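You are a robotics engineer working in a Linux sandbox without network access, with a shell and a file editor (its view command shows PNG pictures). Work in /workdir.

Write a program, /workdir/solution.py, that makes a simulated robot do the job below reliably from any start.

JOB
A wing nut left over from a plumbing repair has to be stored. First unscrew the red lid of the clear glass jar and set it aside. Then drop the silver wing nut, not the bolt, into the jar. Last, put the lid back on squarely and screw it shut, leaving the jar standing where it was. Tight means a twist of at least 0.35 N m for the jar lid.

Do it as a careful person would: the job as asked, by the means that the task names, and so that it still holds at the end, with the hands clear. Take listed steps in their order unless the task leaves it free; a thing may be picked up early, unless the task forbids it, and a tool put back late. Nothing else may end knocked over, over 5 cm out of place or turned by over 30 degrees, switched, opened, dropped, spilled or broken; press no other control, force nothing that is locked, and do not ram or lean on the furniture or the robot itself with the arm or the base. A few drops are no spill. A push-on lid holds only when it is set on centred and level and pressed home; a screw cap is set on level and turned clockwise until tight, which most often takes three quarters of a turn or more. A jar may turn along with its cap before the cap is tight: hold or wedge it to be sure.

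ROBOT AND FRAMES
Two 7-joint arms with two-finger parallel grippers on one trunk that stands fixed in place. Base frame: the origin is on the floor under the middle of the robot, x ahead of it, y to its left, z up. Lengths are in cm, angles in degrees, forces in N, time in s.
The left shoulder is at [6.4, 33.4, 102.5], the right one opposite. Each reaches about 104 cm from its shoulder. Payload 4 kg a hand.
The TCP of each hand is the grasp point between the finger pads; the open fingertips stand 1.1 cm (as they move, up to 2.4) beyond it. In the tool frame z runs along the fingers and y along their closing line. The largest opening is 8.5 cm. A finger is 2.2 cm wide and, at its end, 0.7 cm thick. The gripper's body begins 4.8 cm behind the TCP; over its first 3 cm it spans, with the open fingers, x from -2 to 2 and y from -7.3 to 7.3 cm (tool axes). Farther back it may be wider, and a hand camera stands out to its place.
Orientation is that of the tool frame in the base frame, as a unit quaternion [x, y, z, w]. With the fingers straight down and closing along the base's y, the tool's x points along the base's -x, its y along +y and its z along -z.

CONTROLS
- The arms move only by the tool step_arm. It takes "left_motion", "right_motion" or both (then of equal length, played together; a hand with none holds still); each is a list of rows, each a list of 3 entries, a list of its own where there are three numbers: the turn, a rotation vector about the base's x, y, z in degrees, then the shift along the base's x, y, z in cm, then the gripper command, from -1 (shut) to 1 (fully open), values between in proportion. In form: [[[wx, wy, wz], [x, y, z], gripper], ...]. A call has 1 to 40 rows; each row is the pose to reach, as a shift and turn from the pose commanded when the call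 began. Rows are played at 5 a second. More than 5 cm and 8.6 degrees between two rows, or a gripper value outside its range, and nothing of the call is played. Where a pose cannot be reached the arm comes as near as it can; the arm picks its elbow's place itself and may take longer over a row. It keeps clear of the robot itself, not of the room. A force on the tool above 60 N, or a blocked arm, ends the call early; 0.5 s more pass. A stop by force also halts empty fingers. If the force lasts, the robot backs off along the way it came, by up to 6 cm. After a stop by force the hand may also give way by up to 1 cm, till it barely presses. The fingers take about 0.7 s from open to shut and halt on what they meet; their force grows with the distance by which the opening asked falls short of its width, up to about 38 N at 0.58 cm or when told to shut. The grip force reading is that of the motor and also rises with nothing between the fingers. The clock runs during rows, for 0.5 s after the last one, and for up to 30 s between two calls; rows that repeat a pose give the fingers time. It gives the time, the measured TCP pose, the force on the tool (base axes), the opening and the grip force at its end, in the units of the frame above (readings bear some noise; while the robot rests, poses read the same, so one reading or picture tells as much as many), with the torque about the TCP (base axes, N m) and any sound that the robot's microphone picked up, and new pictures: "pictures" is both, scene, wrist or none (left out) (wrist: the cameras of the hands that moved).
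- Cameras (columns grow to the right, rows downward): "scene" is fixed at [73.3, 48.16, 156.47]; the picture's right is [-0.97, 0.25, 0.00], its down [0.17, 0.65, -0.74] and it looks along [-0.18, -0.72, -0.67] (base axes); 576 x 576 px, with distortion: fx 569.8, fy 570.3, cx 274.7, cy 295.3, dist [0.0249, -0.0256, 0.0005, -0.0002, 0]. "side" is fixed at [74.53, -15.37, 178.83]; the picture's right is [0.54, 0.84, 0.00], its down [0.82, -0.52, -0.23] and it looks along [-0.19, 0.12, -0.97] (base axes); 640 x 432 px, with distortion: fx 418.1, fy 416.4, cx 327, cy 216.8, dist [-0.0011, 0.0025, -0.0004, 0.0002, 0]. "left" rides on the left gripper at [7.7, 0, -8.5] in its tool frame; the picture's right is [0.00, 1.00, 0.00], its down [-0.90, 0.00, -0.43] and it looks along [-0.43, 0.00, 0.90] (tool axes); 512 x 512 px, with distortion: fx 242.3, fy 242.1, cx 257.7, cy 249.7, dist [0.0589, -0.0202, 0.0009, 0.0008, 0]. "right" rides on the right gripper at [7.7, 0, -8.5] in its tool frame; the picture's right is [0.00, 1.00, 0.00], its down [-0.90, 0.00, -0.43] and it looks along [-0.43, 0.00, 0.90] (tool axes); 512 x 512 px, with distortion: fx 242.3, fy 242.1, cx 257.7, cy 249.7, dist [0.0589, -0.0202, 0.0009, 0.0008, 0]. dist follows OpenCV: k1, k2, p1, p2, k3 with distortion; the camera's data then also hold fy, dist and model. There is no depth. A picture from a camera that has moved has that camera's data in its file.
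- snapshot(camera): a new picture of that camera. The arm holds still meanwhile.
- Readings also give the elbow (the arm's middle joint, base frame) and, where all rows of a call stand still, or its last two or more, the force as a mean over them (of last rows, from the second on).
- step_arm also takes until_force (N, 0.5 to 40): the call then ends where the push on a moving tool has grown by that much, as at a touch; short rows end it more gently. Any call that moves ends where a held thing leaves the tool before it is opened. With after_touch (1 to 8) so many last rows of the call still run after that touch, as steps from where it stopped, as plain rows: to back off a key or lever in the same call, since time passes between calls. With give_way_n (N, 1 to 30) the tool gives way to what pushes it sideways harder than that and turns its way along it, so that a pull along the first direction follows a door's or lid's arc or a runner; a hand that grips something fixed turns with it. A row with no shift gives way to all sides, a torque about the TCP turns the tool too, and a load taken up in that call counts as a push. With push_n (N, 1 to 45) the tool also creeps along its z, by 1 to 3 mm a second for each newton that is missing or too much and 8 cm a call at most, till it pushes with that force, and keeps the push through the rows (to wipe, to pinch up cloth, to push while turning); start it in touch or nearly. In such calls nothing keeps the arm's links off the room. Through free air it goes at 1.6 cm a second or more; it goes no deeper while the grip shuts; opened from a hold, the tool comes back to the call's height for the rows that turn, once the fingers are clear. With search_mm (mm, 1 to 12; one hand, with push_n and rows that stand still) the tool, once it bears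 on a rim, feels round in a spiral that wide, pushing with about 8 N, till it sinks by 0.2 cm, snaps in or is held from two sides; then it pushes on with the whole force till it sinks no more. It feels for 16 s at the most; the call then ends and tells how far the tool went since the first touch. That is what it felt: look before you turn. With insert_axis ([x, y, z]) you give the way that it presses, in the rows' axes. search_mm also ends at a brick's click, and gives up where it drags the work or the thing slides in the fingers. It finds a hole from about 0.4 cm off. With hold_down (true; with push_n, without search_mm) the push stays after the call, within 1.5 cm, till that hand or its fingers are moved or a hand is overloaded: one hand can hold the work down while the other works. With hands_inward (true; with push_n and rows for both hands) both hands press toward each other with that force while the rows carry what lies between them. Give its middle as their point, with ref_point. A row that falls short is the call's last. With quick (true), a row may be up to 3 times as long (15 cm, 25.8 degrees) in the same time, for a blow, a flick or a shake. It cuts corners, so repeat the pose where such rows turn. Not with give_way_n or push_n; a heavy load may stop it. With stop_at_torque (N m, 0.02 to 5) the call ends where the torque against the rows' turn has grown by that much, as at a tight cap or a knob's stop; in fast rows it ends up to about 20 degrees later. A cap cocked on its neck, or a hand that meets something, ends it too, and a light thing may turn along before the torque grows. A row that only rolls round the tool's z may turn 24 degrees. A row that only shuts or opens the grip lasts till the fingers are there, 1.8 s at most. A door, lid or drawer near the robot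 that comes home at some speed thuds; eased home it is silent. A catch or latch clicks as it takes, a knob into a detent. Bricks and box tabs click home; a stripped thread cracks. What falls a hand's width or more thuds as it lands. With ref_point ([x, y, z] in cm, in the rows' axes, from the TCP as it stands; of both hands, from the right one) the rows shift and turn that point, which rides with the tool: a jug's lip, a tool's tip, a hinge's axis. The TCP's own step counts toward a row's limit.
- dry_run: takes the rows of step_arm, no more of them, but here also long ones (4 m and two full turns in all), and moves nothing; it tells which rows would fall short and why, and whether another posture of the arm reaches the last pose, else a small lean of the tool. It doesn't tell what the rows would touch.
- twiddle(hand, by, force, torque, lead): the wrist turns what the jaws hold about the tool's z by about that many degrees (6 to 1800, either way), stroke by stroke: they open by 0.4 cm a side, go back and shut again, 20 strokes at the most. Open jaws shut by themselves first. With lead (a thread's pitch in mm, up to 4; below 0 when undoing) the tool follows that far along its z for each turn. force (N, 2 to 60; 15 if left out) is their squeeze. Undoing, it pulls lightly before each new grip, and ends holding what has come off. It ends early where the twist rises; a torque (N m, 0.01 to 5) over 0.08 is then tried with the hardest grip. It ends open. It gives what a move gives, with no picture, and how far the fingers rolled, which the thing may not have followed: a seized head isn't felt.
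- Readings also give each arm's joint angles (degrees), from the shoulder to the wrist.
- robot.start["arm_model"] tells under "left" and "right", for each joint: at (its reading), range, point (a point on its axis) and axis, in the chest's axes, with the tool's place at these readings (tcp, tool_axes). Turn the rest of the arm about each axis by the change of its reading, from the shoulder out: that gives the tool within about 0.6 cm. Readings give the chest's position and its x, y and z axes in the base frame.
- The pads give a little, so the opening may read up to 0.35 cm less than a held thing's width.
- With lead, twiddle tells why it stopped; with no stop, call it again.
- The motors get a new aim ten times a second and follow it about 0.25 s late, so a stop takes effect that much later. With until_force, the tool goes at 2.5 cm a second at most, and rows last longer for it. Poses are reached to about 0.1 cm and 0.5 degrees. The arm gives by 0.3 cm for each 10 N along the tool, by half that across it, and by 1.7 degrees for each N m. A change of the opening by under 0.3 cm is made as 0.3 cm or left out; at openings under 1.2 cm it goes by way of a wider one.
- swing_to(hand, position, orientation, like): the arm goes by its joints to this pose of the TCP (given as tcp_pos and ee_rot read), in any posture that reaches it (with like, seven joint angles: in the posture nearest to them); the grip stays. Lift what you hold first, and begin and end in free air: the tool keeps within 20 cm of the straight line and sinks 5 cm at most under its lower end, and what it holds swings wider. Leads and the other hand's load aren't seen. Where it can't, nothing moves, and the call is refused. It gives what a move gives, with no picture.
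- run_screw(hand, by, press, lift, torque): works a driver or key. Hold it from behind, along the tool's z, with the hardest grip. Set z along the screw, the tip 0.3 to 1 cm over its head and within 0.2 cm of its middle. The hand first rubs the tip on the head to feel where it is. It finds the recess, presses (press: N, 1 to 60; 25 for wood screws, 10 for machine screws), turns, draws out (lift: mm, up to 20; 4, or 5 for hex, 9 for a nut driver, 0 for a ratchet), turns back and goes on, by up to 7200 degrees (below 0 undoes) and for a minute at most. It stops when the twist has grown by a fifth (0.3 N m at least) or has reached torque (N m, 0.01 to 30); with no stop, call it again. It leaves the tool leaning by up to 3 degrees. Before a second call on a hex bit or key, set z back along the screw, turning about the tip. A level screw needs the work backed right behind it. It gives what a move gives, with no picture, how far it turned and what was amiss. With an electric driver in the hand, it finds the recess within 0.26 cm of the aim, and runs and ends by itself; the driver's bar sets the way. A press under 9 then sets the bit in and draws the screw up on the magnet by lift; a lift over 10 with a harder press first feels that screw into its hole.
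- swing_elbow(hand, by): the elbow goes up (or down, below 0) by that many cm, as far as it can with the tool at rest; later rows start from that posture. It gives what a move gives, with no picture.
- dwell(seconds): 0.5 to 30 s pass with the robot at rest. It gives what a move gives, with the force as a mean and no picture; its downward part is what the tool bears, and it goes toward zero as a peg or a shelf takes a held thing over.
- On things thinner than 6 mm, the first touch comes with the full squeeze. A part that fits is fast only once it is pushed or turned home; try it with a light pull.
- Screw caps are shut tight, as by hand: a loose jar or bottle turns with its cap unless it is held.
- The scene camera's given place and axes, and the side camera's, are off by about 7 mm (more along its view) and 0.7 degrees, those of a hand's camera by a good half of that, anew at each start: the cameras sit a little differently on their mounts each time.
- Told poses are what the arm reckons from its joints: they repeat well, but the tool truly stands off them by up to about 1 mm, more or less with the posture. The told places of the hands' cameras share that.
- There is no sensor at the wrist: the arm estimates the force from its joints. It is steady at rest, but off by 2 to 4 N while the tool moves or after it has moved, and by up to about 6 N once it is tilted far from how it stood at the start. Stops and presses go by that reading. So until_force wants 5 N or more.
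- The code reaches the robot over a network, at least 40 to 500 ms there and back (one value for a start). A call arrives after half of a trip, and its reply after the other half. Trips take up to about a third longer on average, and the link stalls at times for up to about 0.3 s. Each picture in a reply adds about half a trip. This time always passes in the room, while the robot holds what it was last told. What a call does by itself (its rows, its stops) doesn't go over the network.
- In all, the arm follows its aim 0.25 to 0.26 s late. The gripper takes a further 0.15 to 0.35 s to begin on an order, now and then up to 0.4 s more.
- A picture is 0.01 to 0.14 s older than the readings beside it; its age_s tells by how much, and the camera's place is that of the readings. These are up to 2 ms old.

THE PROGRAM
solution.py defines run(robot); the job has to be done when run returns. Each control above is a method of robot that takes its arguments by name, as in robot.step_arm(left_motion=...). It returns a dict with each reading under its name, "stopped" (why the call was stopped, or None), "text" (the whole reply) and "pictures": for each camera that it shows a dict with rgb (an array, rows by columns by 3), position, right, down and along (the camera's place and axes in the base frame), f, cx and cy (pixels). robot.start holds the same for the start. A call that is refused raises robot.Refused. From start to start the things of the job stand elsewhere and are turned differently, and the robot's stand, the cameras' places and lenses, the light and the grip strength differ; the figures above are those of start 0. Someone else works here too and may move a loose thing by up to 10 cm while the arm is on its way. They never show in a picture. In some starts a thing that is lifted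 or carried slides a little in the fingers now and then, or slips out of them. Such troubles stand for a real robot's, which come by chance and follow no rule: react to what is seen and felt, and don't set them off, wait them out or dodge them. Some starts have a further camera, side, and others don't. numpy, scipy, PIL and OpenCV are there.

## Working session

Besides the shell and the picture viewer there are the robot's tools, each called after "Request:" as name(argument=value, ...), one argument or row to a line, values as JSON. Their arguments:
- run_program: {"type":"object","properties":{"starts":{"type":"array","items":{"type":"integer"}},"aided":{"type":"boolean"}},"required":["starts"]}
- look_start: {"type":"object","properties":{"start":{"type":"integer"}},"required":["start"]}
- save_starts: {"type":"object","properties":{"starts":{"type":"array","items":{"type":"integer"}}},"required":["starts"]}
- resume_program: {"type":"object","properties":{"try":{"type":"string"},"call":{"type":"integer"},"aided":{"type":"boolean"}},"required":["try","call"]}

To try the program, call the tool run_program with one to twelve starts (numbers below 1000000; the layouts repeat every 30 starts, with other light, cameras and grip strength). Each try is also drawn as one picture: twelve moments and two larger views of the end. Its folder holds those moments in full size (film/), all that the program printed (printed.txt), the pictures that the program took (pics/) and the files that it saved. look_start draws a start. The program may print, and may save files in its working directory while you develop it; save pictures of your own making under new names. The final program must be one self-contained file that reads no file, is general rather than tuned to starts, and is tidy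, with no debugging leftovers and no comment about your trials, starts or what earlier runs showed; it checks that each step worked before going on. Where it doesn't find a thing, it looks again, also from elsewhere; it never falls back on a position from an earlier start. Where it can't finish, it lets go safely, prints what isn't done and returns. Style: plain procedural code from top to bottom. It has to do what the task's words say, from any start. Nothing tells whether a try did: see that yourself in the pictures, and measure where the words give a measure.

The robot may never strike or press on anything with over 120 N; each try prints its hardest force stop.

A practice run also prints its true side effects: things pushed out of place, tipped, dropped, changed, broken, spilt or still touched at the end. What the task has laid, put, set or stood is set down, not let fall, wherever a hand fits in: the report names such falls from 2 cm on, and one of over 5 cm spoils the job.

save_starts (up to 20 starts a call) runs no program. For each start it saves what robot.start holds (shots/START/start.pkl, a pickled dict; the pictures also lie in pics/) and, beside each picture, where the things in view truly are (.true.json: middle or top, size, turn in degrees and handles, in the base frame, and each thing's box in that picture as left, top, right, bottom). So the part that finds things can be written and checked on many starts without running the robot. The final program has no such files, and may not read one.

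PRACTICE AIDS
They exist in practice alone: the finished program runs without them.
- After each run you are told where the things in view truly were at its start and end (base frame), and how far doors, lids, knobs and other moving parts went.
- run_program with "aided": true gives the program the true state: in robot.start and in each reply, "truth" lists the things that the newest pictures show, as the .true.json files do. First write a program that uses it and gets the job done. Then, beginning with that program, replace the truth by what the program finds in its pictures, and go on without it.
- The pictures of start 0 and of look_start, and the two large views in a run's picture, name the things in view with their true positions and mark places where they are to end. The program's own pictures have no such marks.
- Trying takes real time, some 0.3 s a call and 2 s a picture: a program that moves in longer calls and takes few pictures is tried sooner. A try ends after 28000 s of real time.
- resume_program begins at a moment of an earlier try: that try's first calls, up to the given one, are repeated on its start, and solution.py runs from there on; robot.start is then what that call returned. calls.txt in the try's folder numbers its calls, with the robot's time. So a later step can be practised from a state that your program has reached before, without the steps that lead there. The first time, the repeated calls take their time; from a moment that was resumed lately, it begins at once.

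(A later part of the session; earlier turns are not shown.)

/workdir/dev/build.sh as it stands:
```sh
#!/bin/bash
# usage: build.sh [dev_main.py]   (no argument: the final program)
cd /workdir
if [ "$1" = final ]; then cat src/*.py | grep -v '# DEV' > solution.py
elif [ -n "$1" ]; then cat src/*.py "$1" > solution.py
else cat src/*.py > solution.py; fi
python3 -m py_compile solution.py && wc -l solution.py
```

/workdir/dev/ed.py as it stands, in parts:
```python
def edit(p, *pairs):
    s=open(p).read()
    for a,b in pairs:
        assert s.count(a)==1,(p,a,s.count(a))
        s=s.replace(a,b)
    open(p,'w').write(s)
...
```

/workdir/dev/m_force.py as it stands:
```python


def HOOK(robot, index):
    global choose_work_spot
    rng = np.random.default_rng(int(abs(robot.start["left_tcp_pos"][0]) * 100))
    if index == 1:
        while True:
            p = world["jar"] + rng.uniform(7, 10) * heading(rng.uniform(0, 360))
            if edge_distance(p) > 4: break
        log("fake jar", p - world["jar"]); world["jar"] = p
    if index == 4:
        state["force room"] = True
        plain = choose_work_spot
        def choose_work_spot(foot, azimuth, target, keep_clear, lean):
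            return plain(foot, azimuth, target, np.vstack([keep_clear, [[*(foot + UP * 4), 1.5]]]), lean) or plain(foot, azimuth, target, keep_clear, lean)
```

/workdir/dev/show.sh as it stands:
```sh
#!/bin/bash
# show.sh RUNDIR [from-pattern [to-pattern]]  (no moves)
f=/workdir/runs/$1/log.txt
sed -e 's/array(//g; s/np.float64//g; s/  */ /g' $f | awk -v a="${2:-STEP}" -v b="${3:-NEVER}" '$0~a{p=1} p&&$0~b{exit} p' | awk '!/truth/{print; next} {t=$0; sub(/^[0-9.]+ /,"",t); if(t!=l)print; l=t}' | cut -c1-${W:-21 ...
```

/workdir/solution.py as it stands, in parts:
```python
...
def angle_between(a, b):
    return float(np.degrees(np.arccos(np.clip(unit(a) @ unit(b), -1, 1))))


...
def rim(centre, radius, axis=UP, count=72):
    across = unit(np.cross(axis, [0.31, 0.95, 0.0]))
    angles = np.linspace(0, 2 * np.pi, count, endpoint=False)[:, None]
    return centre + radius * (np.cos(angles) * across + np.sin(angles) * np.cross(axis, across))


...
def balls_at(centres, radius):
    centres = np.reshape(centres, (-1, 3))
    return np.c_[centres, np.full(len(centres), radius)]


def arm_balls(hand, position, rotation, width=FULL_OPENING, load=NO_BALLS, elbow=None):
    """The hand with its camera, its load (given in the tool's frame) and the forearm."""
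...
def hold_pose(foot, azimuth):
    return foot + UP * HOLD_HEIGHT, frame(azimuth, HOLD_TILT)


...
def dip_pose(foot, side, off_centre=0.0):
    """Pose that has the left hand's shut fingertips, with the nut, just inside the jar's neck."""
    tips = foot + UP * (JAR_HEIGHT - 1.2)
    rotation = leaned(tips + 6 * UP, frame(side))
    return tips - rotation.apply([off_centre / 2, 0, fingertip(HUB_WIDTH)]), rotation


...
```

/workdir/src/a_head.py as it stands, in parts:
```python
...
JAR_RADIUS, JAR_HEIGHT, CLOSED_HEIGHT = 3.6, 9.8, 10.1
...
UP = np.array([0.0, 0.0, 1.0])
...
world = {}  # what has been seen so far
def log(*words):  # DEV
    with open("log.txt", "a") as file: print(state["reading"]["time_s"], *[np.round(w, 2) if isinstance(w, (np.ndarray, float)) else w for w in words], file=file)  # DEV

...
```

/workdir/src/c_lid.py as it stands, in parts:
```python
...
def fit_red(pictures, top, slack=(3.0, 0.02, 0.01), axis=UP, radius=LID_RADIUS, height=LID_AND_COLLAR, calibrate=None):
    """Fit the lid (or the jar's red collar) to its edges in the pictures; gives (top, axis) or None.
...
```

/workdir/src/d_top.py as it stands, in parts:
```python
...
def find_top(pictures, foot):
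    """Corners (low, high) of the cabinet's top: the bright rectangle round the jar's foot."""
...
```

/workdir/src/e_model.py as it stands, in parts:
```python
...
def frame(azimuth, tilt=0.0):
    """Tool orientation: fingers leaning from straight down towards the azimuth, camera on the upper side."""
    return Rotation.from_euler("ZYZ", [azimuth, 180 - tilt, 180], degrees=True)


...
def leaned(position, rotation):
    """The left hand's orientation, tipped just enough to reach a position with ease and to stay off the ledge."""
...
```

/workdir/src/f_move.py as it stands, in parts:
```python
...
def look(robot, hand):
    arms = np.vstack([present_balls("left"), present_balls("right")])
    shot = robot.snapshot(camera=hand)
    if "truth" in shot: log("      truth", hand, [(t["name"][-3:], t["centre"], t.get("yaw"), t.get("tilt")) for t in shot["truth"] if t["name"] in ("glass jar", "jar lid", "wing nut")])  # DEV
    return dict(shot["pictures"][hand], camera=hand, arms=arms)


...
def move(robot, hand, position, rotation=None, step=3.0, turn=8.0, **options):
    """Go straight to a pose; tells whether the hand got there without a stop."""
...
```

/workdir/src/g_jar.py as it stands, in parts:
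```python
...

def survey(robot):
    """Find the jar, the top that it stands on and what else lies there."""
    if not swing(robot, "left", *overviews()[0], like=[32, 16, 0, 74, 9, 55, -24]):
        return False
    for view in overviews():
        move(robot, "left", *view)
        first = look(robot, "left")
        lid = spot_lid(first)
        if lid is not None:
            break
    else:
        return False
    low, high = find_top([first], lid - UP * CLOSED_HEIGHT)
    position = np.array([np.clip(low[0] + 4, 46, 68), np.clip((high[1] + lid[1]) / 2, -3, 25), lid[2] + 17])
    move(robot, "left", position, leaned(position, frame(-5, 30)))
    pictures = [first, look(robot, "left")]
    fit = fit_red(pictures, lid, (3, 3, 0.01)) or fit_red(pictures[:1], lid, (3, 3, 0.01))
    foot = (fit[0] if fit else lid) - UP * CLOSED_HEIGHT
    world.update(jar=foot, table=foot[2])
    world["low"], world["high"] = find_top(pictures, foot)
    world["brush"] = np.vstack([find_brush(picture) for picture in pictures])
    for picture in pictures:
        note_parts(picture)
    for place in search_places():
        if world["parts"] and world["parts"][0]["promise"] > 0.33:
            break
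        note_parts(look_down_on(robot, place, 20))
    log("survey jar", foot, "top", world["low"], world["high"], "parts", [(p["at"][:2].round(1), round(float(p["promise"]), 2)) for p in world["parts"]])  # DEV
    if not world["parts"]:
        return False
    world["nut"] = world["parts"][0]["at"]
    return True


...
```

```bash
cd /workdir; cat src/b_camera.py src/c_lid.py src/d_top.py; cat dev/sum.sh dev/brief.sh dev/ed.py
```

```text
# ---------------------------------------------------------------- cameras

def mount(picture, correction=None):
    """Place and axes (rows: right, down, along) of a picture's camera, with its mounting error taken out."""
    if correction is None:
        correction = state["correction"].get(picture["camera"], np.zeros(6))
    axes = np.array([picture["right"], picture["down"], picture["along"]], float)
    place = np.asarray(picture["position"], float) + correction[:3] @ axes
    return place, Rotation.from_rotvec(np.radians(correction[3:])).as_matrix() @ axes


def project(picture, points, correction=None):
    place, axes = mount(picture, correction)
    local = (np.asarray(points, float) - place) @ axes.T
    depth = np.maximum(local[..., 2], 0.01)
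    x, y = np.clip(local[..., 0] / depth, -1.5, 1.5), np.clip(local[..., 1] / depth, -1.5, 1.5)
    k1, k2, p1, p2, k3 = picture.get("dist", np.zeros(5))
    r2 = x * x + y * y
    radial = 1 + r2 * (k1 + r2 * (k2 + r2 * k3))
    u = x * radial + 2 * p1 * x * y + p2 * (r2 + 2 * x * x)
    v = y * radial + p1 * (r2 + 2 * y * y) + 2 * p2 * x * y
    return np.stack([picture["cx"] + picture["f"] * u, picture["cy"] + picture.get("fy", picture["f"]) * v], -1)


def sight_line(picture, pixel):
    lens = np.array([[picture["f"], 0, picture["cx"]], [0, picture.get("fy", picture["f"]), picture["cy"]], [0, 0, 1]])
    dist = np.asarray(picture.get("dist", np.zeros(5)), float)
    x, y = cv2.undistortPoints(np.array([[pixel]], float), lens, dist)[0, 0]
    return unit(np.array([x, y, 1.0]) @ mount(picture)[1])


def in_picture(picture, pixels, margin=2):
    rows, columns = picture["rgb"].shape[:2]
    return ((pixels >= margin) & (pixels <= np.array([columns, rows]) - 1 - margin)).all(-1)


def sample(image, pixels):
    pixels = pixels.astype(np.float32)
    return cv2.remap(image, pixels[..., 0], pixels[..., 1], cv2.INTER_LINEAR, borderMode=cv2.BORDER_REPLICATE)


def level_grid(low, high, height, cell):
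    x, y = np.meshgrid(np.arange(low[0], high[0], cell), np.arange(low[1], high[1], cell), indexing="ij")
    return np.stack([x, y, np.full_like(x, height)], -1)


def from_above(picture, grid):
    """The picture redrawn on a level grid, and where it covers that grid."""
    pixels = project(picture, grid)
    return sample(picture["rgb"], pixels), in_picture(picture, pixels)


def hidden(picture, grid, balls):
    """Where balls (rows of x, y, z, radius) hide the grid from the camera."""
    place = mount(picture)[0]
    rays = grid[::3, ::3] - place
    rays /= np.linalg.norm(rays, axis=-1, keepdims=True)
    covered = np.zeros(rays.shape[:2], bool)
    for ball in balls:
        distance = np.linalg.norm(ball[:3] - place)
        if distance > ball[3] + 1:
            covered |= rays @ (ball[:3] - place) > np.sqrt(distance ** 2 - ball[3] ** 2)
    return covered.repeat(3, 0).repeat(3, 1)[:grid.shape[0], :grid.shape[1]]


def round_about(values, radius):
    """For each cell, the values at twelve places on a circle round it, in rising order."""
    offsets = np.round([radius * heading(angle)[:2] for angle in range(0, 360, 30)]).astype(int)
    return np.sort([np.roll(values, offset, (0, 1)) for offset in offsets], 0)


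def blur(image, sigma):
    return cv2.GaussianBlur(image, (0, 0), sigma)


def disc(radius):
    return cv2.getStructuringElement(cv2.MORPH_ELLIPSE, (2 * radius + 1, 2 * radius + 1))


def shrink(mask, radius):
    return cv2.erode(mask.astype(np.uint8), disc(radius)) > 0


def grow(mask, radius):
    return cv2.dilate(mask.astype(np.uint8), disc(radius)) > 0


# ---------------------------------------------------------------- seeing the lid

def redness(rgb):
    """Positive on red and pink; about zero on grey and on wood, whether lit or in shadow."""
    return rgb.astype(np.float32) @ np.array([1, -2, 1], np.float32)


def red_mask(rgb):
    smooth = blur(rgb.astype(np.float32), 1.0)
    return redness(smooth) > 14 + 0.07 * smooth.sum(-1)


def rim(centre, radius, axis=UP, count=72):
    across = unit(np.cross(axis, [0.31, 0.95, 0.0]))
    angles = np.linspace(0, 2 * np.pi, count, endpoint=False)[:, None]
    return centre + radius * (np.cos(angles) * across + np.sin(angles) * np.cross(axis, across))


def lid_outline(picture, top, axis=UP):
    points = np.vstack([rim(top, LID_RADIUS, axis), rim(top - LID_HEIGHT * axis, LID_RADIUS, axis)])
    return cv2.convexHull(project(picture, points).astype(np.float32))


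def spot_lid(picture, top_height=None):
    """Rough middle of the lid's top: the red patch that best has the lid's outline, or None."""
    mask = cv2.morphologyEx(red_mask(picture["rgb"]).astype(np.uint8), cv2.MORPH_OPEN, disc(2))
    place = mount(picture)[0]
    best, best_match = None, 0.8
    for contour in cv2.findContours(mask, cv2.RETR_EXTERNAL, cv2.CHAIN_APPROX_NONE)[0]:
        hull = cv2.convexHull(contour.astype(np.float32))
        moments = cv2.moments(hull)
        if moments["m00"] < 120 or not in_picture(picture, hull, 1).all():
            continue
        ray = sight_line(picture, (moments["m10"] / moments["m00"], moments["m01"] / moments["m00"]))
        if ray[2] > -0.1:
            continue
        reach = 40.0
        for _ in range(3):
            outline = lid_outline(picture, place + reach * ray + UP * LID_HEIGHT / 2)
            reach *= np.sqrt(cv2.contourArea(outline) / moments["m00"])
        if top_height is not None:
            reach = (top_height - LID_HEIGHT / 2 - place[2]) / ray[2]
        top = place + reach * ray + UP * LID_HEIGHT / 2
        outline = lid_outline(picture, top)
        shared = cv2.intersectConvexConvex(outline, hull)[0]
        match = shared / (cv2.contourArea(outline) + moments["m00"] - shared)
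        solid = cv2.countNonZero(mask & cv2.fillConvexPoly(np.zeros_like(mask), hull.astype(np.int32), 1))
        if match > best_match and solid > 0.7 * moments["m00"] and 5 < reach < 160:
            best, best_match = top, match
    return best


def spot_collar(picture):
    """Rough middle of the open jar's collar: the place near the jar that best has a red ring of that size round it."""
    cell = 0.15
    grid = level_grid(world["jar"] - 15, world["jar"] + 15, world["table"] + COLLAR_LEVEL, cell)
    image, seen = from_above(picture, grid)
    red = blur(redness(image) * seen, 1.0)
    inner, ring, outer = [round_about(red, (COLLAR_RADIUS + extra) / cell) for extra in (-1.5, -0.15, 0.7)]
    score = np.minimum(ring - np.maximum(inner[6], outer[6]), 30).sum(0)
    return grid[np.unravel_index(score.argmax(), score.shape)]


def red_edges(picture, top, axis, radius, height, span):
    """Points of a red cylinder's outline (radial vector, depth under the top) with the edges seen near them."""
    place = mount(picture)[0]
    radial = rim(np.zeros(3), 1.0, axis)
    towards = place - top - radius * radial
    facing = (radial * towards).sum(1) > 0
    steep = unit(place - top) @ axis > 0.8 or height == 0
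    if (place - top) @ axis < 0.3:
        return np.zeros((0, 3)), np.zeros(0), np.zeros((0, 2)), np.zeros((0, 2))
    radial, depth = radial[~facing | steep], np.where(facing, height, 0.0)[~facing | steep]
    points = top + radius * radial - depth[:, None] * axis
    pixels = project(picture, points)
    tangent = project(picture, points + 0.05 * np.cross(axis, radial)) - pixels
    normal = tangent[:, ::-1] * [1, -1] / (np.linalg.norm(tangent, axis=1, keepdims=True) + 1e-9)
    normal *= np.sign(((project(picture, points + 0.05 * radial) - pixels) * normal).sum(1, keepdims=True))
    reach = 3 + span * picture["f"] / np.linalg.norm(place - top)
    offsets = np.arange(-reach, reach, 0.25)
    profile = sample(blur(redness(picture["rgb"]), 0.8), pixels[:, None] + offsets[:, None] * normal[:, None])
    fall = profile[:, :-12] - profile[:, 12:]
    strongest = fall.max(1, keepdims=True)
    peak = fall.argmax(1)[:, None]
    weight = np.maximum(fall - 0.6 * strongest, 0) * (np.abs(np.arange(fall.shape[1]) - peak) < 12) + 1e-9
    edges = pixels + normal * ((weight * offsets[6:-6]).sum(1) / weight.sum(1))[:, None]
    inner = np.take_along_axis(profile, peak, 1)[:, 0]
    good = (strongest[:, 0] > 14) & (inner > 14) & in_picture(picture, edges, 4)
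    return radial[good], depth[good], edges[good], normal[good]


def fit_red(pictures, top, slack=(3.0, 0.02, 0.01), axis=UP, radius=LID_RADIUS, height=LID_AND_COLLAR, calibrate=None):
    """Fit the lid (or the jar's red collar) to its edges in the pictures; gives (top, axis) or None.

    slack says how far it may lie from the guess: sideways, in height and in tilt. With calibrate, that
    camera's mounting error is fitted as well, which takes pictures from several sides.
    """
    spread = np.array([slack[0], slack[0], slack[1], slack[2], slack[2], 0.3] + [0.4] * 6 * bool(calibrate))
    guess = np.zeros(len(spread))
    if calibrate:
        guess[6:] = state["correction"][calibrate]
    kept = dict(state["correction"])

    def turned(values):
        return Rotation.from_rotvec(np.radians([values[3], values[4], 0.0])).as_matrix()

    def misses(values, found, tilt):
        change = turned(values) @ tilt.T
        errors = []
        for picture, (radial, depth, edges, normal) in zip(pictures, found):
            points = top + values[:3] + radius * radial @ change.T - depth[:, None] * (turned(values) @ axis)
            pixels = project(picture, points, values[6:] if picture["camera"] == calibrate else None)
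            roughness = max(1.0, 0.08 * picture["f"] / np.linalg.norm(mount(picture)[0] - top))
            errors.append(((edges - pixels) * normal).sum(1) / roughness - values[5])
        return np.concatenate(errors)

    def cost(values, found, tilt):
        errors = misses(values, found, tilt)
        return np.r_[np.sign(errors) * np.sqrt(np.log1p(errors ** 2)), values / spread]

    for span in (1.3, 0.7, 0.3, 0.15):
        tilt = turned(guess)
        found = [red_edges(picture, top + guess[:3], tilt @ axis, radius, height, span) for picture in pictures]
        if min(len(edges[0]) for edges in found) < 12:
            state["correction"] = kept
            return None
        guess = least_squares(cost, guess, args=(found, tilt), x_scale=spread, max_nfev=30).x
        if calibrate:
            state["correction"][calibrate] = guess[6:]
    close = np.split(np.abs(misses(guess, found, tilt)) < 1.3, np.cumsum([len(edges[0]) for edges in found])[:-1])
    state["fit"] = (guess.round(2), [(int(c.sum()), len(c)) for c in close])  # DEV
    if any(hits.sum() < max(16, 0.55 * len(hits)) for hits in close):
        state["correction"] = kept
        return None
    return top + guess[:3], turned(guess) @ axis


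# ---------------------------------------------------------------- seeing the cabinet's top and what lies on it

def find_top(pictures, foot):
    """Corners (low, high) of the cabinet's top: the bright rectangle round the jar's foot."""
    cell = 0.25
    size = np.round(TOP_SIZE / cell).astype(int)
    grid = level_grid(foot[:2] - TOP_SIZE, foot[:2] + TOP_SIZE, foot[2], cell)
    rise = np.zeros((2,) + grid.shape[:2], np.float32)
    for picture in pictures:
        image, seen = from_above(picture, grid)
        tone = np.log(blur(image[..., 0].astype(np.float32), 0.8) + 10)
        for way in (0, 1):
            rise[way] += np.tanh((np.roll(tone, -2, way) - np.roll(tone, 2, way)) / 0.3) * shrink(seen, 3)
    ends, sides = np.cumsum(rise[0], 1), np.cumsum(rise[1], 0)
    ends, sides = ends[:, size[1]:] - ends[:, :-size[1]], sides[size[0]:] - sides[:-size[0]]
    score = ends[:-size[0]] - ends[size[0]:] + sides[:, :-size[1]] - sides[:, size[1]:]
    low = grid[np.unravel_index(score.argmax(), score.shape)][:2]
    state["top_score"] = score.max() / len(pictures) / (2 * size.sum())  # DEV
    return low, low + TOP_SIZE


def find_brush(picture):
    """Balls round the tall red thing that isn't the lid."""
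    grid = level_grid(world["low"], world["high"], world["table"] + BRUSH_HEIGHT - 1, 0.3)
    image, seen = from_above(picture, grid)
    red = shrink(red_mask(image) & seen & ~hidden(picture, grid, jar_balls(world["jar"]) + [0, 0, 0, 1.5]), 1)
    tops = grid[::4, ::4][red[::4, ::4]]
    return np.vstack([balls_at(tops - UP * depth, 1.3) for depth in (0.0, 2.4, 4.8)])


def top_view(picture, cell, low, high):
    """A grid at the height of small parts, the picture's log colours on it, and where nothing stands in the way."""
    grid = level_grid(low, high, world["table"] + HUB_HEIGHT, cell)
    image, seen = from_above(picture, grid)
    covers = np.vstack([picture["arms"], world["brush"], jar_balls(world["jar"])]) + [0, 0, 0, 0.5]
    seen &= ~hidden(picture, grid, covers) & ~grow(red_mask(image), round(0.6 / cell))
    return grid, np.log(image.astype(np.float32) + 8), seen


def dips(values, length):
    """How far each cell lies under its surroundings, for hollows shorter than length in every direction."""
    slant = np.eye(length * 5 // 7 | 1)
    lines = [np.ones((1, length)), np.ones((length, 1)), slant, slant[::-1]]
    return np.min([cv2.morphologyEx(values, cv2.MORPH_CLOSE, line.astype(np.uint8)) for line in lines], 0) - values


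def fine_detail(tone, seen):
    """Local contrast in blue, in which metal stands out and wood is plain."""
    return blur(np.abs(blur(tone[..., 2], 0.8) - blur(tone[..., 2], 3.0)) * seen, 2.0)


def without_lines(values, length):
    """Take out what runs on for this many cells along x or y, as edges, joints and grain do."""
    for line in ((1, length), (length, 1)):
        values = values - cv2.morphologyEx(values, cv2.MORPH_OPEN, np.ones(line, np.uint8))
    return values


def note_parts(picture):
    """Bring the list of small metal parts up to date wherever this picture shows the top; likeliest nut first."""
    cell = 0.15
    grid, tone, seen = top_view(picture, cell, world["low"] + [1.5, 0.7], world["high"] - 0.7)
    seen = shrink(seen, 3)
    detail = without_lines(fine_detail(tone, seen), round(10 / cell))
    darkness = dips(blur(tone.mean(-1), 1.2), 15) * seen
    count, labels = cv2.connectedComponents((detail > 0.04).astype(np.uint8))
    fresh = []
    for label in range(1, count):
        inside = labels == label
        cells, dark = grid[inside], darkness[inside]
        width, length = sorted(cv2.minAreaRect(cells[:, :2].astype(np.float32))[1])
        if len(cells) * cell ** 2 > 1.2 and width > 0.9 and length < 14 and dark.max() > 0.2:
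            fresh.append({"at": cells[dark.argmax()], "middle": cells.mean(0), "length": length,
                          "balls": balls_at(grid[::4, ::4][inside[::4, ::4]], 1.0),
                          "promise": dark.max() - 0.2 * np.clip(length - 5.0, 0, 1.5)})
    plain = grid[shrink(seen, 12)]
    kept = [part for part in world["parts"] if all(apart(part["middle"], new["middle"]) > 2.0 for new in fresh)
            and not (np.abs(plain - part["at"])[:, :2].max(1) < cell).any()]
    world["parts"] = sorted(kept + fresh, key=lambda part: -part["promise"])


def find_hub(picture, near):
    """Middle of a standing nut (a black hole in a grey ring) close to a given place, or None."""
    cell = 0.05
    grid, tone, seen = top_view(picture, cell, near[:2] - 2.5, near[:2] + 2.5)
    light, colour = blur(tone.mean(-1), 1.5), blur(tone[..., 0] - tone[..., 2], 1.5)
    ring_light, ring_colour = round_about(light, HUB_RING / cell)[2], round_about(colour, HUB_RING / cell)[-3]
    hole = blur((ring_light - blur(light, 2.0)) * seen, 1.5)[10:-10, 10:-10]
    at = tuple(np.add(np.unravel_index(hole.argmax(), hole.shape), 10))
    greyness = 1 - ring_colour[at] / max(np.median(colour), 0.2)
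    state["hub"] = (round(float(hole.max()), 2), round(float(greyness), 2))  # DEV
    return grid[at] if hole.max() > 0.5 and hole.max() + greyness > 0.95 else None


def wing_direction(picture, hub):
    """Bearing of a standing nut's wings, which show as two thin ridges on either side of the hub."""
    tone = np.log(blur(picture["rgb"].astype(np.float32), 0.6) + 8)
    radii = np.linspace(0.8, 1.8, 11)[:, None, None]
    across = np.arange(-7, 8)[:, None] * 0.05
    sides = []
    for angle in range(0, 360, 3):
        points = hub + radii * heading(angle) + across * heading(angle + 90) + UP * 0.65 * (radii - 0.7)
        profile = sample(tone, project(picture, points))
        left, middle, right = profile[:, :-10], profile[:, 5:-5], profile[:, 10:]
        ridge = np.abs(2 * middle - left - right) - np.abs(left - right)
        sides.append(np.sqrt(np.maximum(ridge, 0).mean(-1).max(-1)).mean())
    both = np.multiply(sides[:60], sides[60:])
    return 3.0 * (both + np.roll(both, 1) + np.roll(both, -1)).argmax()


def find_fallen_nut(picture, near):
    """Middle and long way of the thing close to a given place if it has the size of a nut on its side, else None."""
    cell = 0.1
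    low, high = np.maximum(near[:2] - 7, world["low"] + 0.3), np.minimum(near[:2] + 7, world["high"] - 0.3)
    grid, tone, seen = top_view(picture, cell, low, high)
    ground = cv2.medianBlur(np.clip(tone * 45, 0, 255).astype(np.uint8), 41) / np.float32(45)
    red, green, blue = cv2.split(blur(tone - ground, 0.8))
    odd = np.abs(green) + 3 * np.maximum(np.minimum(green - red, -red), 0) + np.maximum(blue - green, 0)
    odd = without_lines(odd * seen, round(8.5 / cell))
    distance = np.linalg.norm((grid - near)[..., :2], axis=-1)
    close = distance < distance.min() + 1.5
    mask = shrink(grow(odd > max(0.4 * np.percentile(odd[close], 85), 0.12), 2), 4)
    labels = cv2.connectedComponents(grow(mask, 2).astype(np.uint8))[1]
    inside = labels == np.bincount(labels[close], minlength=2)[1:].argmax() + 1
    cells = grid[inside]
    state["fallen"] = (len(cells) * cell ** 2, len(cells) and cdist(cells, cells).max(), bool((grow(inside, 2) & ~seen).any()), inside, tone)  # DEV
    if not 3.3 < len(cells) * cell ** 2 < 7.5 or (grow(inside, 2) & ~seen).any():
        return None
    long_way = np.linalg.eigh(np.cov(cells[:, :2].T))[1][:, 1]
    return (cells.mean(0), bearing(long_way)) if 2.6 < np.ptp(cells[:, :2] @ long_way) < 4.9 else None


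#!/bin/bash
# one short block per run
cd /workdir
for d in runs/$1_*; do r=${d#runs/}; echo "== $r $(tail -1 $d/printed.txt | cut -c1-40)"
W=300 dev/brief.sh $r | awk '
/STEP/||/stroke [012] left over 0/||/take_jar side/||/calibrate/&&!/None/||/survey/||/lid spot/||/bring_jar/||/held_lid \(/||/locate_lid.*\] \[.*\] \[/&&!/None/{next}
/see_jar|close_on_jar|see_lid/{if($0~/None/)o=o" | "$1" "$2" "$3" None"; next}
/find_nut/{o=o ($0~/\] None/?" f-":" f+"); next}
/reach_for/{o=o" R"; next}
/hover/{if($3=="False")o=o" MOVED"; next}
/pinched/{o=o" p"$3; next}
/over the jar/{if($5<0.5)o=o" LOST"; next}
/nut_in_jar/{o=o" in"$3; next}
/feel_lid/{o=o" feel"$4; next}
/work spot/{o=o" W"$NF; next}
/stroke/{o=o" s"$3":"int($6); next}
/twist/{n=split($0,a," "); o=o" tw"a[n]; next}
/lid contact/{gsub(/lid contact/,"C"); $1=""; o=o $0; next}
/lid search/{sub(/stopped.*/,""); gsub(/lid search/,"S"); $1=""; o=o $0; next}
{o=o" | "substr($0,1,60)}
END{print o}'
grep -h "stopped\|fell short\|short" $d/log.txt | grep " move " | grep -v -e "as much as was asked" -e "push on" -e "touch" -e "torque" | cut -c1-400 | sed -E 's/ +/ /g; s/F \[.*J/J/' | cut -c1-190 | head -${N:-3}
done
#!/bin/bash
# brief.sh RUNDIR [from [to]]
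W=400 /workdir/dev/show.sh "$@" | grep -v -e fingers -e ' move ' -e truth -e travel -e swing -e '^ ' | sed -E 's/\(\[[-0-9., ]*\]\), (\[\([0-9]+)/\1/; s/([0-9]\.[0-9]{2})[0-9]+/\1/g' | awk '/twist/{t=t" "$3"/"$4; next} {if(t){print "   twist"t; t=""} print}' | cut -c1-${W:-200}
def edit(p, *pairs):
    s=open(p).read()
    for a,b in pairs:
        assert s.count(a)==1,(p,a,s.count(a))
        s=s.replace(a,b)
    open(p,'w').write(s)
def span(p,a,b,new):
    s=open(p).read(); i=s.index(a); j=s.index(b,i) if b else len(s)
    open(p,'w').write(s[:i]+new+s[j:])
```

```bash
cd /workdir; python3 - <<'E'
exec(open('dev/ed.py').read())
edit('src/g_jar.py',
('''    low, high = find_top([first], lid - UP * CLOSED_HEIGHT)
    position = np.array([np.clip(low[0] + 4, 46, 68), np.clip((high[1] + lid[1]) / 2, -3, 25), lid[2] + 17])
    move(robot, "left", position, leaned(position, frame(-5, 30)))
    pictures = [first, look(robot, "left")]
    fit = fit_red(pictures, lid, (3, 3, 0.01)) or fit_red(pictures[:1], lid, (3, 3, 0.01))
    foot = (fit[0] if fit else lid) - UP * CLOSED_HEIGHT
    world.update(jar=foot, table=foot[2])
    world["low"], world["high"] = find_top(pictures, foot)
''','''    note_top([first], lid)
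    position = np.array([world["low"][0] + 4, (world["high"][1] + lid[1]) / 2, lid[2] + 17])
    position[:2] = np.clip(position[:2], [46, -3], [68, 25])
    move(robot, "left", position, leaned(position, frame(-5, 30)))
    pictures = [first, look(robot, "left")]
    fit = fit_red(pictures, lid, (3, 3, 0.01)) or fit_red(pictures[:1], lid, (3, 3, 0.01))
    note_top(pictures, fit[0] if fit else lid)
'''),
('''def survey(robot):''','''def note_top(pictures, lid):
    """Note where the jar under this lid stands, and the top that it stands on."""
    foot = lid - UP * CLOSED_HEIGHT
    world.update(jar=foot, table=foot[2])
    world["low"], world["high"] = find_top(pictures, foot)


def survey(robot):'''),
('log("survey jar", foot, ','log("survey jar", world["jar"], '))
E
dev/build.sh dev/m_force.py
```

```text
1511 solution.py
```

Request:
run_program(
  starts=[41],
  aided=true,
)

```text
start 41: the program ran to its end; ended at 433 s after 250 calls; force stops 0; side effects: none; picture: runs/023_start41/film.png
truly, at the start (base frame, cm): glass jar middle [92.2, -20.1, 84.9], turned -97.0 degrees; wing nut middle [72.6, 5.2, 81.0], turned 38.0 degrees; parts jar top [92.2, -20.1, 80.4], turned -97.0 degrees
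truly, at the end (base frame, cm): glass jar middle [92.2, -20.0, 84.9], turned -105.0 degrees; wing nut middle [91.8, -20.2, 81.4], turned -60.0 degrees; parts jar top [92.2, -20.0, 80.4], turned -105.0 degrees; jar lid middle [92.2, -20.0, 89.4], turned 17.0 degrees; hand brush middle [78.7, -30.0, 83.9], turned -5.0 degrees; bolt middle [80.0, 1.8, 80.9], turned -90.0 degrees
truly, parts that move: left low cupboard door turns from 0 (shut) to 108 (open) degrees: 0 at the start, 0 to 0 on the way, 0 at the end
Done: the nut is in the jar, and the jar is shut and in its place.
```

Request:
run_program(
  starts=[47,38,42,37],
  aided=true,
)

```text
start 47: the program ran to its end; ended at 706 s after 456 calls; force stops 0; side effects: none; picture: runs/024_start47/film.png
truly, at the start (base frame, cm): glass jar middle [63.9, -24.4, 84.9], turned -84.0 degrees; wing nut middle [71.3, -5.4, 81.0], turned 48.0 degrees; parts jar top [63.9, -24.4, 80.4], turned -84.0 degrees; jar lid middle [63.9, -24.4, 89.4], turned -84.0 degrees
truly, at the end (base frame, cm): glass jar middle [64.1, -24.5, 84.9], turned -85.0 degrees; wing nut middle [63.9, -26.2, 81.4], turned -4.0 degrees; parts jar top [64.1, -24.5, 80.4], turned -85.0 degrees; jar lid middle [64.1, -24.5, 89.4], turned 13.0 degrees; hand brush middle [78.7, -35.0, 83.9], turned -5.0 degrees; bolt middle [80.0, 5.1, 80.9], turned -90.0 degrees
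truly, parts that move: right low cupboard door turns from 0 (shut) to 108 (open) degrees: 0 at the start, 0 to 0 on the way, 0 at the end; left low cupboard door turns from 0 (shut) to 108 (open) degrees: 0 at the start, 0 to 0 on the way, 0 at the end
Done: the nut is in the jar, and the jar is shut and in its place.

start 38: the program ran to its end; ended at 503 s after 286 calls; force stops 0; side effects: none; picture: runs/024_start38/film.png
truly, at the start (base frame, cm): glass jar middle [71.9, -15.7, 84.9], turned -130.0 degrees; wing nut middle [74.6, -6.0, 81.0], turned 49.0 degrees; parts jar top [71.9, -15.7, 80.4], turned -130.0 degrees; jar lid middle [71.9, -15.7, 89.4], turned -130.0 degrees
truly, at the end (base frame, cm): glass jar middle [72.3, -15.5, 84.9], turned -121.0 degrees; wing nut middle [71.1, -17.5, 81.4], turned 148.0 degrees; parts jar top [72.3, -15.5, 80.4], turned -121.0 degrees; jar lid middle [72.3, -15.5, 89.4], turned -42.0 degrees; hand brush middle [83.7, -35.0, 83.9], turned -5.0 degrees; bolt middle [80.1, 9.0, 80.9], turned -90.0 degrees
truly, parts that move: right low cupboard door turns from 0 (shut) to 108 (open) degrees: 0 at the start, 0 to 0 on the way, 0 at the end; left low cupboard door turns from 0 (shut) to 108 (open) degrees: 0 at the start, 0 to 0 on the way, 0 at the end
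Done: the nut is in the jar, and the jar is shut and in its place.

start 42: the program ran to its end; ended at 386 s after 230 calls; force stops 0; side effects: none; picture: runs/024_start42/film.png
truly, at the start (base frame, cm): glass jar middle [57.3, -5.2, 84.9], turned 85.0 degrees; wing nut middle [70.7, 10.1, 81.0], turned -75.0 degrees; parts jar top [57.3, -5.2, 80.4], turned 85.0 degrees; jar lid middle [57.3, -5.2, 89.4], turned 85.0 degrees; hand brush middle [58.7, -20.0, 83.9], turned -5.0 degrees
truly, at the end (base frame, cm): glass jar middle [57.4, -5.3, 84.9], turned 79.0 degrees; wing nut middle [56.7, -5.3, 81.4], turned 0.0 degrees; parts jar top [57.4, -5.3, 80.4], turned 79.0 degrees; jar lid middle [57.4, -5.3, 89.4], turned -173.0 degrees; hand brush middle [58.7, -20.0, 83.9], turned -5.0 degrees
truly, parts that move: left low cupboard door turns from 0 (shut) to 108 (open) degrees: 0 at the start, 0 to 0 on the way, 0 at the end
Done: the nut is in the jar, and the jar is shut and in its place.

start 37: the program ran to its end; ended at 383 s after 246 calls; force stops 0; side effects: none; picture: runs/024_start37/film.png
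truly, at the start (base frame, cm): glass jar middle [72.8, 2.4, 84.9], turned 139.0 degrees; wing nut middle [77.7, 12.4, 81.0], turned -156.0 degrees; parts jar top [72.8, 2.4, 80.4], turned 139.0 degrees
truly, at the end (base frame, cm): glass jar middle [73.2, 2.9, 84.9], turned 151.0 degrees; wing nut middle [71.6, 2.9, 80.9], turned -89.0 degrees; parts jar top [73.2, 2.9, 80.4], turned 151.0 degrees; jar lid middle [73.2, 2.9, 89.4], turned -134.0 degrees; bolt middle [85.7, 9.0, 80.9], turned -90.0 degrees; hand brush middle [78.7, -35.0, 83.9], turned -5.0 degrees
truly, parts that move: left low cupboard door turns from 0 (shut) to 108 (open) degrees: 0 at the start, 0 to 0 on the way, 0 at the end
Done: the nut is in the jar, and the jar is shut and in its place.
```

```bash
cd /workdir; dev/sum.sh 023; dev/sum.sh 024; grep -h "no view" runs/02[34]*/log.txt
```

```text
== 023_start41 Done: the nut is in the jar, and the jar
 | 12.7 fake jar [-3.41 7.38 0. ] | 30.9 see_jar right None | 43.6 seek_jar [ 92.43 -20.1 80.41] W4.98 feel90.13 f+ R W7.55 f+ R p1.4 in0.39 R C 60 [ 0.09 -0.02 0.8 ] S [-0.14 -0.02 -0.05] feel90.41 s2:4 tw0.25/-0.46 s3:87 tw1.15/-1.2 feel90.14
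== 024_start37 Done: the nut is in the jar, and the jar
 | 12.7 fake jar [7.26 3.47 0. ] | 29.7 see_jar right None | 40.3 seek_jar [72.72 2.52 80.49] W2.83 feel90.11 f+ R W3.88 f+ R p1.28 in0.15 R C 60 [0.06 0.03 0.82] S [-0.12 0.01 -0.02] feel90.43 s2:7 tw0.62/-0.68 s3:88 tw0.65/-0.91 feel90.12
== 024_start38 Done: the nut is in the jar, and the jar
 | 13.2 fake jar [7.46 0.98 0. ] | 30.9 see_jar right None | 47.5 seek_jar [ 72.18 -16.4 80. ] W15.0 feel90.22 f+ R W13.01 f+ R p0.0 f+ f+ R p0.29 f+ f+ R p1.07 in0.41 R C 60 [ 0. -0.02 0.55] S [-0.1 -0.1 -0.17] feel90.5 s2:11 tw0.54/-0.38 s3:88 tw0.75/-0.04 feel90.21
== 024_start42 Done: the nut is in the jar, and the jar
 | 13.2 fake jar [-4.74 -6.86 0. ] | 30.7 see_jar right None | 41.0 seek_jar [57.67 -5.1 80.08] W0.75 feel90.16 f+ R W3.78 f+ R p1.24 in0.27 R C 45 [-0. -0.02 0.77] S [-0.25 -0.03 -0.03] None feel90.46 s2:14 tw0.48/-1.1 s3:87 tw0.98/-1.28 feel90.15
== 024_start47 Done: the nut is in the jar, and the jar
 | 12.4 fake jar [ 3.7 -9.28 0. ] | 29.7 see_jar right None | 35.3 no view [ 67.28 -34.53 79.91] 58.35 | 40.0 seek_jar [ 63.48 -24.88 79.91] W6.46 feel90.14 f+ R W4.98 f+ R p0.0 f+ f+ R p1.27 in0.01 f+ R p1.4 in0.01 f+ R p1.4 in0.01 f+ R W4.07 f+ R p1.4 in0.01 f+ R p1.25 in0.01 f+ R p1.4 in0.37 R C 60 [-0.05 0.01 -0.06] feel90.43 s2:24 tw0.59/-0.85 s3:88 tw0.9/-0.92 feel90.14
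35.3 no view [ 67.28 -34.53  79.91] 58.35
```

```bash
cd /workdir; grep -n "pinched" runs/024_start47/log.txt; W=220 dev/show.sh 024_start47 2>/dev/null | awk '/pinched 1.27/{f=1} f{print; n++} n>40{exit}'
```

```text
185:235.4 pinched 0.0
211:260.6 pinched 1.27
256:308.1 pinched 1.4
301:357.1 pinched 1.4
378:440.4 pinched 1.4
423:485.4 pinched 1.25
468:531.6 pinched 1.4
260.6 pinched 1.27
260.6 travel gap 5.18 height 100.48
262.1 move left [ 64.74 1.6 100.48] miss [0.05 0.01 0.03] F [0.4, 2.4, -1.7] Tz 0.12 -0.01 op 1.27 J [ 32 54 14 29 -12 95 -66] 
264.4 move left [ 67.48 -18.16 100.48] miss [-0.03 -0.03 -0.05] F [-0.2, 0.9, -0.1] Tz 0.05 -0.02 op 1.27 J [ 43 55 12 32 -12 66 -66] 
265.6 move left [ 67.48 -18.16 94.48] miss [-0.04 -0.07 0.03] F [0.5, 2.8, -0.1] Tz 0.02 -0.01 op 1.27 J [ 43 56 12 42 -12 56 -65] 
265.6 over the jar 1.27
268.4 move left [ 67.48 -18.16 90.78] miss [0.11 0. 0.75] F [-0.8, -0.9, 1.4] Tz 0.16 -0.05 op 1.27 J [ 43 57 11 46 -13 51 -64] stopped in row 10 (left hand): the force on the tool changed by as much as was asked; the co
268.4 travel gap 2.51 height 97.53
270.1 move left [ 67.59 -18.16 97.53] miss [-0.07 -0.05 0.13] F [-0.1, 1.6, 0.3] Tz 0.01 -0.12 op 1.27 J [ 43 55 12 38 -12 61 -65] 
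272.3 move left [64.73 1.65 97.53] miss [-0.04 0.09 -0.02] F [-2.4, 2.9, -1.1] Tz 0.08 -0.11 op 1.27 J [ 31 57 13 28 -11 96 -66] 
274.6 move left [64.73 1.65 85.24] miss [ 0.03 -0.01 -0.03] F [1.1, 2.7, 0.0] Tz 0.12 -0.12 op 1.27 J [ 32 59 13 46 -11 76 -65] 
277.4 move left [64.73 1.65 81.94] miss [-0. 0.06 0.71] F [-0.3, 2.5, 2.0] Tz 0.14 -0.12 op 1.27 J [ 32 61 12 48 -11 73 -64] stopped in row 11 (left hand): the force on the tool changed by as much as was asked; the comma
278.8 fingers left 3.87 3.88 0.0
279.8 move left [64.73 1.65 87.74] miss [ 0.04 0.01 -0.06] F [1.4, 2.6, 0.3] Tz 0.22 -0.13 op 3.88 J [ 32 58 13 43 -11 80 -65] 
279.8 travel gap 4.12 height 98.64
281.2 move left [64.77 1.66 98.64] miss [-0.04 -0.06 0.01] F [-0.3, 1.4, -0.8] Tz 0.17 -0.13 op 3.88 J [ 32 53 13 34 -10 91 -66] 
283.2 move left [ 68.31 -18.86 98.64] miss [-0.02 -0.02 0.04] F [-0.6, 1.2, 1.6] Tz 0.09 -0.14 op 3.88 J [ 42 58 11 30 -11 66 -67] 
284.2 move left [ 68.31 -18.86 95.64] miss [ 0.03 0.03 -0.05] F [-0.6, 3.2, 1.0] Tz 0.13 -0.14 op 3.88 J [ 42 58 10 36 -11 60 -66] 
285.8 fingers left 8.5 8.47 0.0
285.8 travel gap 2.83 height 98.67
286.8 move left [ 68.34 -18.81 98.67] miss [ 0.02 0.01 -0.03] F [0.7, 2.6, -0.7] Tz -0.05 -0.14 op 8.47 J [ 42 58 11 30 -11 65 -67] 
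290.1 move left [ 67.16 -15.68 98.67] miss [-0.02 0.02 0.02] F [1.2, 2.8, -1.0] Tz 0.01 -0.12 op 8.47 J [ 28 56 -15 35 -2 66 37] 
291.2 move left [ 67.16 -15.68 95.04] miss [-0.03 -0.07 -0.11] F [0.7, 2.3, 0.2] Tz 0.2 -0.13 op 8.47 J [ 29 60 -14 33 -2 67 36] 
291.2 truth left [('jar', [68.2, -19.0, 84.9], -33.0, 0), ('nut', [64.7, 1.6, 81.0], 43.0, 0), ('lid', [72.2, 11.7, 80.7], -89.0, 0)]
291.2 nut_in_jar 0.01 0.04
292.4 fingers left 8.5 8.47 0.0
293.2 move left [ 67.16 -15.68 95.04] miss [ 0.01 -0.02 -0.05] F [0.6, 0.7, -0.5] Tz 0.18 -0.13 op 8.47 J [ 29 59 -14 34 -2 67 36] 
294.0 move left [ 67.16 -15.68 95.04] miss [ 0.01 -0.02 0.06] F [0.1, 1.4, 0.3] Tz 0.12 -0.13 op 8.47 J [ 29 59 -14 33 -2 67 36] 
294.0 travel gap 2.64 height 95.1
296.2 move left [61.76 3.27 95.1 ] miss [-0.04 0. 0.11] F [-1.5, 1.9, 0.0] Tz 0.03 -0.05 op 8.47 J [28 32 0 86 -2 37 3] 
297.2 move left [61.76 3.27 91.04] miss [ 0.04 -0.05 -0.04] F [-3.6, 1.3, 0.9] Tz 0.12 -0.05 op 8.47 J [29 35 1 89 -2 31 2] 
297.2 find_nut [64.73 1.65 80.94] ([64.68380576, 1.74798797, 80.94004323]), (42.0)) (1.05, 0.46) () [([65., 1.]), 0.86), ([80., 5.]), 0.32)]
297.2 reach_for [64.68 1.75 80.94] 42.0 0.41 ((21.495074750733497), 0) [(41.439849099522945)]
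299.0 fingers left 4.5 4.47 0.0
299.0 travel gap 6.5 height 90.88
301.1 move left [64.68 1.75 90.88] miss [0.01 0.01 0.07] F [-0.8, 2.8, 0.2] Tz 0.06 -0.02 op 4.47 J [ 33 57 16 40 -14 84 -44] 
302.1 move left [64.68 1.75 86.74] miss [-0.06 -0.04 -0.06] F [-0.8, 0.8, -1.6] Tz 0.09 -0.04 op 4.47 J [ 33 58 16 45 -14 78 -43] 
302.1 hover True
303.1 move left [64.68 1.75 85.24] miss [0.05 0.07 0.03] F [1.0, 0.9, -1.0] Tz 0.12 -0.05 op 4.47 J [ 33 60 16 45 -14 77 -43] 
305.3 move left [64.68 1.75 82.74] miss [-0.02 -0.03 -0.03] F [-1.5, 2.0, 0.1] Tz 0.13 -0.04 op 4.47 J [ 33 61 15 47 -14 74 -43] 
306.9 fingers left 0 1.4 35.1
```

```bash
cd /workdir; W=200 dev/show.sh 024_start47 2>/dev/null | grep -A1 -e "over the jar" | grep -v "^--" | cut -c1-150; W=200 dev/show.sh 024_start47 | grep -e "see_jar" -e "work spot" -e "close_on" -e "calibrate"| cut -c1-160;  W=200 dev/show.sh 024_start47 | grep -B1 nut_in_jar | cut -c1-130
```

```text
265.6 over the jar 1.27
268.4 move left [ 67.48 -18.16 90.78] miss [0.11 0. 0.75] F [-0.8, -0.9, 1.4] Tz 0.16 -0.05 op 1.27 J [ 43 57 11 46 -13 51 -64] stopped in row 10 (lef
313.3 over the jar 1.4
316.2 move left [ 67.48 -18.16 90.78] miss [ 0.13 -0.11 0.52] F [1.0, 0.7, 1.1] Tz 0.05 0.01 op 1.4 J [ 45 57 16 46 -18 52 -62] stopped in row 10 (lef
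362.0 over the jar 1.4
364.9 move left [ 67.48 -18.16 90.78] miss [ 0.09 -0.02 0.49] F [1.5, -0.7, 0.8] Tz 0.17 -0.14 op 1.4 J [ 45 57 16 46 -18 51 -62] stopped in row 10 (l
444.9 over the jar 1.4
447.6 move left [75.47 -6.99 90.78] miss [-0.01 -0.08 0.95] F [-0.5, 0.8, 1.9] Tz -0.14 -0.13 op 1.4 J [ 36 57 17 44 -18 53 -52] stopped in row 10 (le
490.2 over the jar 1.25
492.8 move left [75.47 -6.99 90.78] miss [ 0. -0.05 0.79] F [1.5, -1.4, -0.3] Tz 0.11 -0.09 op 1.25 J [ 37 58 21 45 -23 53 -50] stopped in row 10 (lef
536.0 over the jar 1.4
538.6 move left [75.47 -6.99 90.78] miss [ 0.13 -0.19 0.65] F [2.5, 0.0, 5.4] Tz 0.05 -0.16 op 1.4 J [ 39 59 29 45 -31 54 -47] 
29.7 see_jar right None ([-2.01, -2. , 0.45, -0. , -0. , 0.02]), [(8, 14)])
49.8 see_jar right [ 63.76 -23.99 79.91] ([ 0.16, -0.09, 0.42, 0. , 0. , 0.02]), [(72, 72)])
56.9 calibrate right [ 63.67 -24.38 90.07] ([-0.1 , -0.39, 0.06, 0. , 0. , 0.09, 0.34, 0.26, 0.21,
59.6 see_jar right [ 63.67 -24.35 79.97] ([ 0.3 , -0.1 , 0. , 0. , -0. , 0.09]), [(62, 67)])
64.1 close_on_jar [ 63.7 -24.34 79.97] [ 63.66 -24.37 85.22] ([ 0.02, 0.01, 0. , -0. , -0. , 0.06]), [(46, 46)])
67.0 work spot ([64.73380576, 3.09798797, 79.97041792]), 15) 6.46
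89.5 close_on_jar [64.77 3.22 79.97] [64.78 3.09 85.22] ([ 0.03, 0.16, -0. , -0. , -0. , -0.01]), [(46, 46)])
98.1 see_jar left [65.2 2.85 79.97] ([ 0.19, 0.11, 0.56, -0. , 0. , -0.01]), [(72, 72)])
116.8 calibrate left [64.97 3.45 90.14] ([-0.23, 0.6 , 0. , -0. , 0. , 0.03, -0.6 , -0.11, 0.42,
190.0 work spot ([ 67.93380576, -19.30201203, 80.04004323]), 30) 4.98
203.7 close_on_jar [ 67.85 -19.25 80.02] [ 67.99 -19.25 85.11] ([ 0.09, 0.06, -0.02, 0. , -0. , -0.68]), [(72, 72)])
213.7 see_jar left [ 68.31 -18.86 80.04] ([ 0.02, -0.06, -0. , -0. , 0. , -0.05]), [(72, 72)])
399.2 work spot ([75.93380576, -8.10201203, 80.04004323]), 30) 4.07
408.6 close_on_jar [75.95 -7.98 80.02] [75.96 -8.11 85.24] ([ 0.14, 0.1 , -0.02, 0. , -0. , -0.72]), [(71, 71)])
418.2 see_jar left [76.41 -7.54 80.04] ([ 0.01, -0.01, -0. , -0. , 0. , -0.05]), [(72, 72)])
565.0 close_on_jar [64.87 3.36 80.03] [64.83 3.25 85.29] ([ 0.09, 0.09, -0.01, 0. , 0. , -0.48]), [(61, 65)])
573.5 see_jar left [65.34 3.6 80.04] ([0.03, 0.09, 0. , 0. , 0. , 0.16]), [(72, 72)])
696.6 close_on_jar [ 63.86 -24.43 80.04] [ 63.7 -24.34 85.31] ([ 0.2 , -0.13, -0.01, -0. , -0. , -0.3 ]), [(46, 46)])
705.8 see_jar right [ 63.86 -24.49 80.04] ([ 0.33, -0.12, -0. , 0. , 0. , -0.03]), [(72, 72)])
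291.2 truth left [('jar', [68.2, -19.0, 84.9], -33.0, 0), ('nut', [64.7, 1.6, 81.0], 43.0, 0), ('lid', [72.2, 11.7, 80.7], -89.0, 
291.2 nut_in_jar 0.01 0.04
--
340.1 truth left [('jar', [68.2, -19.0, 84.9], -33.0, 1), ('nut', [64.7, 1.7, 81.0], 20.0, 0), ('lid', [72.2, 11.7, 80.7], -89.0, 
340.1 nut_in_jar 0.01 0.05
--
388.2 truth left [('jar', [68.2, -18.9, 84.9], -33.0, 1), ('nut', [64.7, 1.7, 81.0], 19.0, 0), ('lid', [72.2, 11.7, 80.7], -89.0, 
388.2 nut_in_jar 0.01 0.05
--
468.2 truth left [('jar', [76.4, -7.7, 84.9], -33.0, 0), ('nut', [64.7, 1.9, 81.0], 18.0, 0), ('lid', [72.2, 11.7, 80.7], -89.0, 0
468.2 nut_in_jar 0.01 0.05
--
514.0 truth left [('jar', [76.4, -7.7, 84.9], -33.0, 0), ('nut', [64.4, 2.1, 81.0], 32.0, 0), ('lid', [72.2, 11.7, 80.7], -89.0, 0
514.0 nut_in_jar 0.01 0.05
--
551.5 truth left [('jar', [76.4, -7.7, 84.9], -33.0, 0), ('nut', [77.6, -9.0, 81.4], 48.0, 0), ('lid', [72.2, 11.7, 80.7], -89.0, 
551.5 nut_in_jar 0.37 0.04
```

```bash
cd /workdir; cat > /tmp/t.py <<'E'
exec(open('solution.py').read())
world.update(table=80.04, low=np.array([47.,-49.]), high=np.array([89.,17.]))
for foot in ([68.31,-18.86,80.04],[76.41,-7.54,80.04]):
    foot=np.array(foot)
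    p,r=dip_pose(foot,30)
    print(p, 'lean',angle_between(r.apply(UP),-UP), 'axes', r.as_matrix().round(2).T)
    L=arm_balls('left',p+0.7*UP,r,1.3); R=arm_balls('right',*hold_pose(foot,30))
    d=cdist(L[:,:3],R[:,:3])-L[:,3:]-R[:,3]
    i,j=np.unravel_index(d.argmin(),d.shape); print(d.min(),i,j)
    ring=balls_at(rim(foot+UP*9.8,2.5),0.0)
    d=cdist(L[:,:3],ring[:,:3])-L[:,3:]; print('rim',d.min(1).round(1)[:16])
E
python3 /tmp/t.py; ls runs/024_start47/film; grep -n "" runs/024_start47/calls.txt | sed -n 150,165p | cut -c1-120
```

```text
[ 67.4774008  -18.15717922  90.77841566] lean 26.999999999999996 axes [[ 0.84  0.52  0.15]
 [ 0.42 -0.8   0.43]
 [ 0.35 -0.29 -0.89]]
2.540478386832628 5 14
rim [ 0.9  1.7  4.4  6.8  6.8  9.7 11.  15.3  0.4 -0.2  2.7  5.4  5.8  9.4
 10.9 14.7]
[75.46943634 -6.9899832  90.77841566] lean 26.999999999999996 axes [[ 0.82  0.53  0.22]
 [ 0.42 -0.82  0.39]
 [ 0.39 -0.23 -0.89]]
1.801929432081221 5 14
rim [ 0.8  1.5  4.2  6.6  6.7  9.6 11.2 15.4  0.3 -0.1  2.7  5.4  5.9  9.4
 11.  14.8]
00_0s.png
01_31s.png
02_65s.png
03_98s.png
04_129s.png
05_180s.png
06_224s.png
07_310s.png
08_387s.png
09_479s.png
10_661s.png
11_706s.png
150:150 247.5 s step_arm
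151:151 247.6 s snapshot
152:152 249.3 s step_arm
153:153 251.9 s step_arm
154:154 253.7 s step_arm
155:155 253.8 s snapshot
156:156 255.4 s step_arm
157:157 257.5 s step_arm
158:158 259.1 s step_arm
159:159 260.6 s step_arm
160:160 262.1 s step_arm
161:161 264.4 s step_arm
162:162 265.6 s step_arm
163:163 268.4 s step_arm
164:164 270.1 s step_arm
165:165 272.3 s step_arm
```

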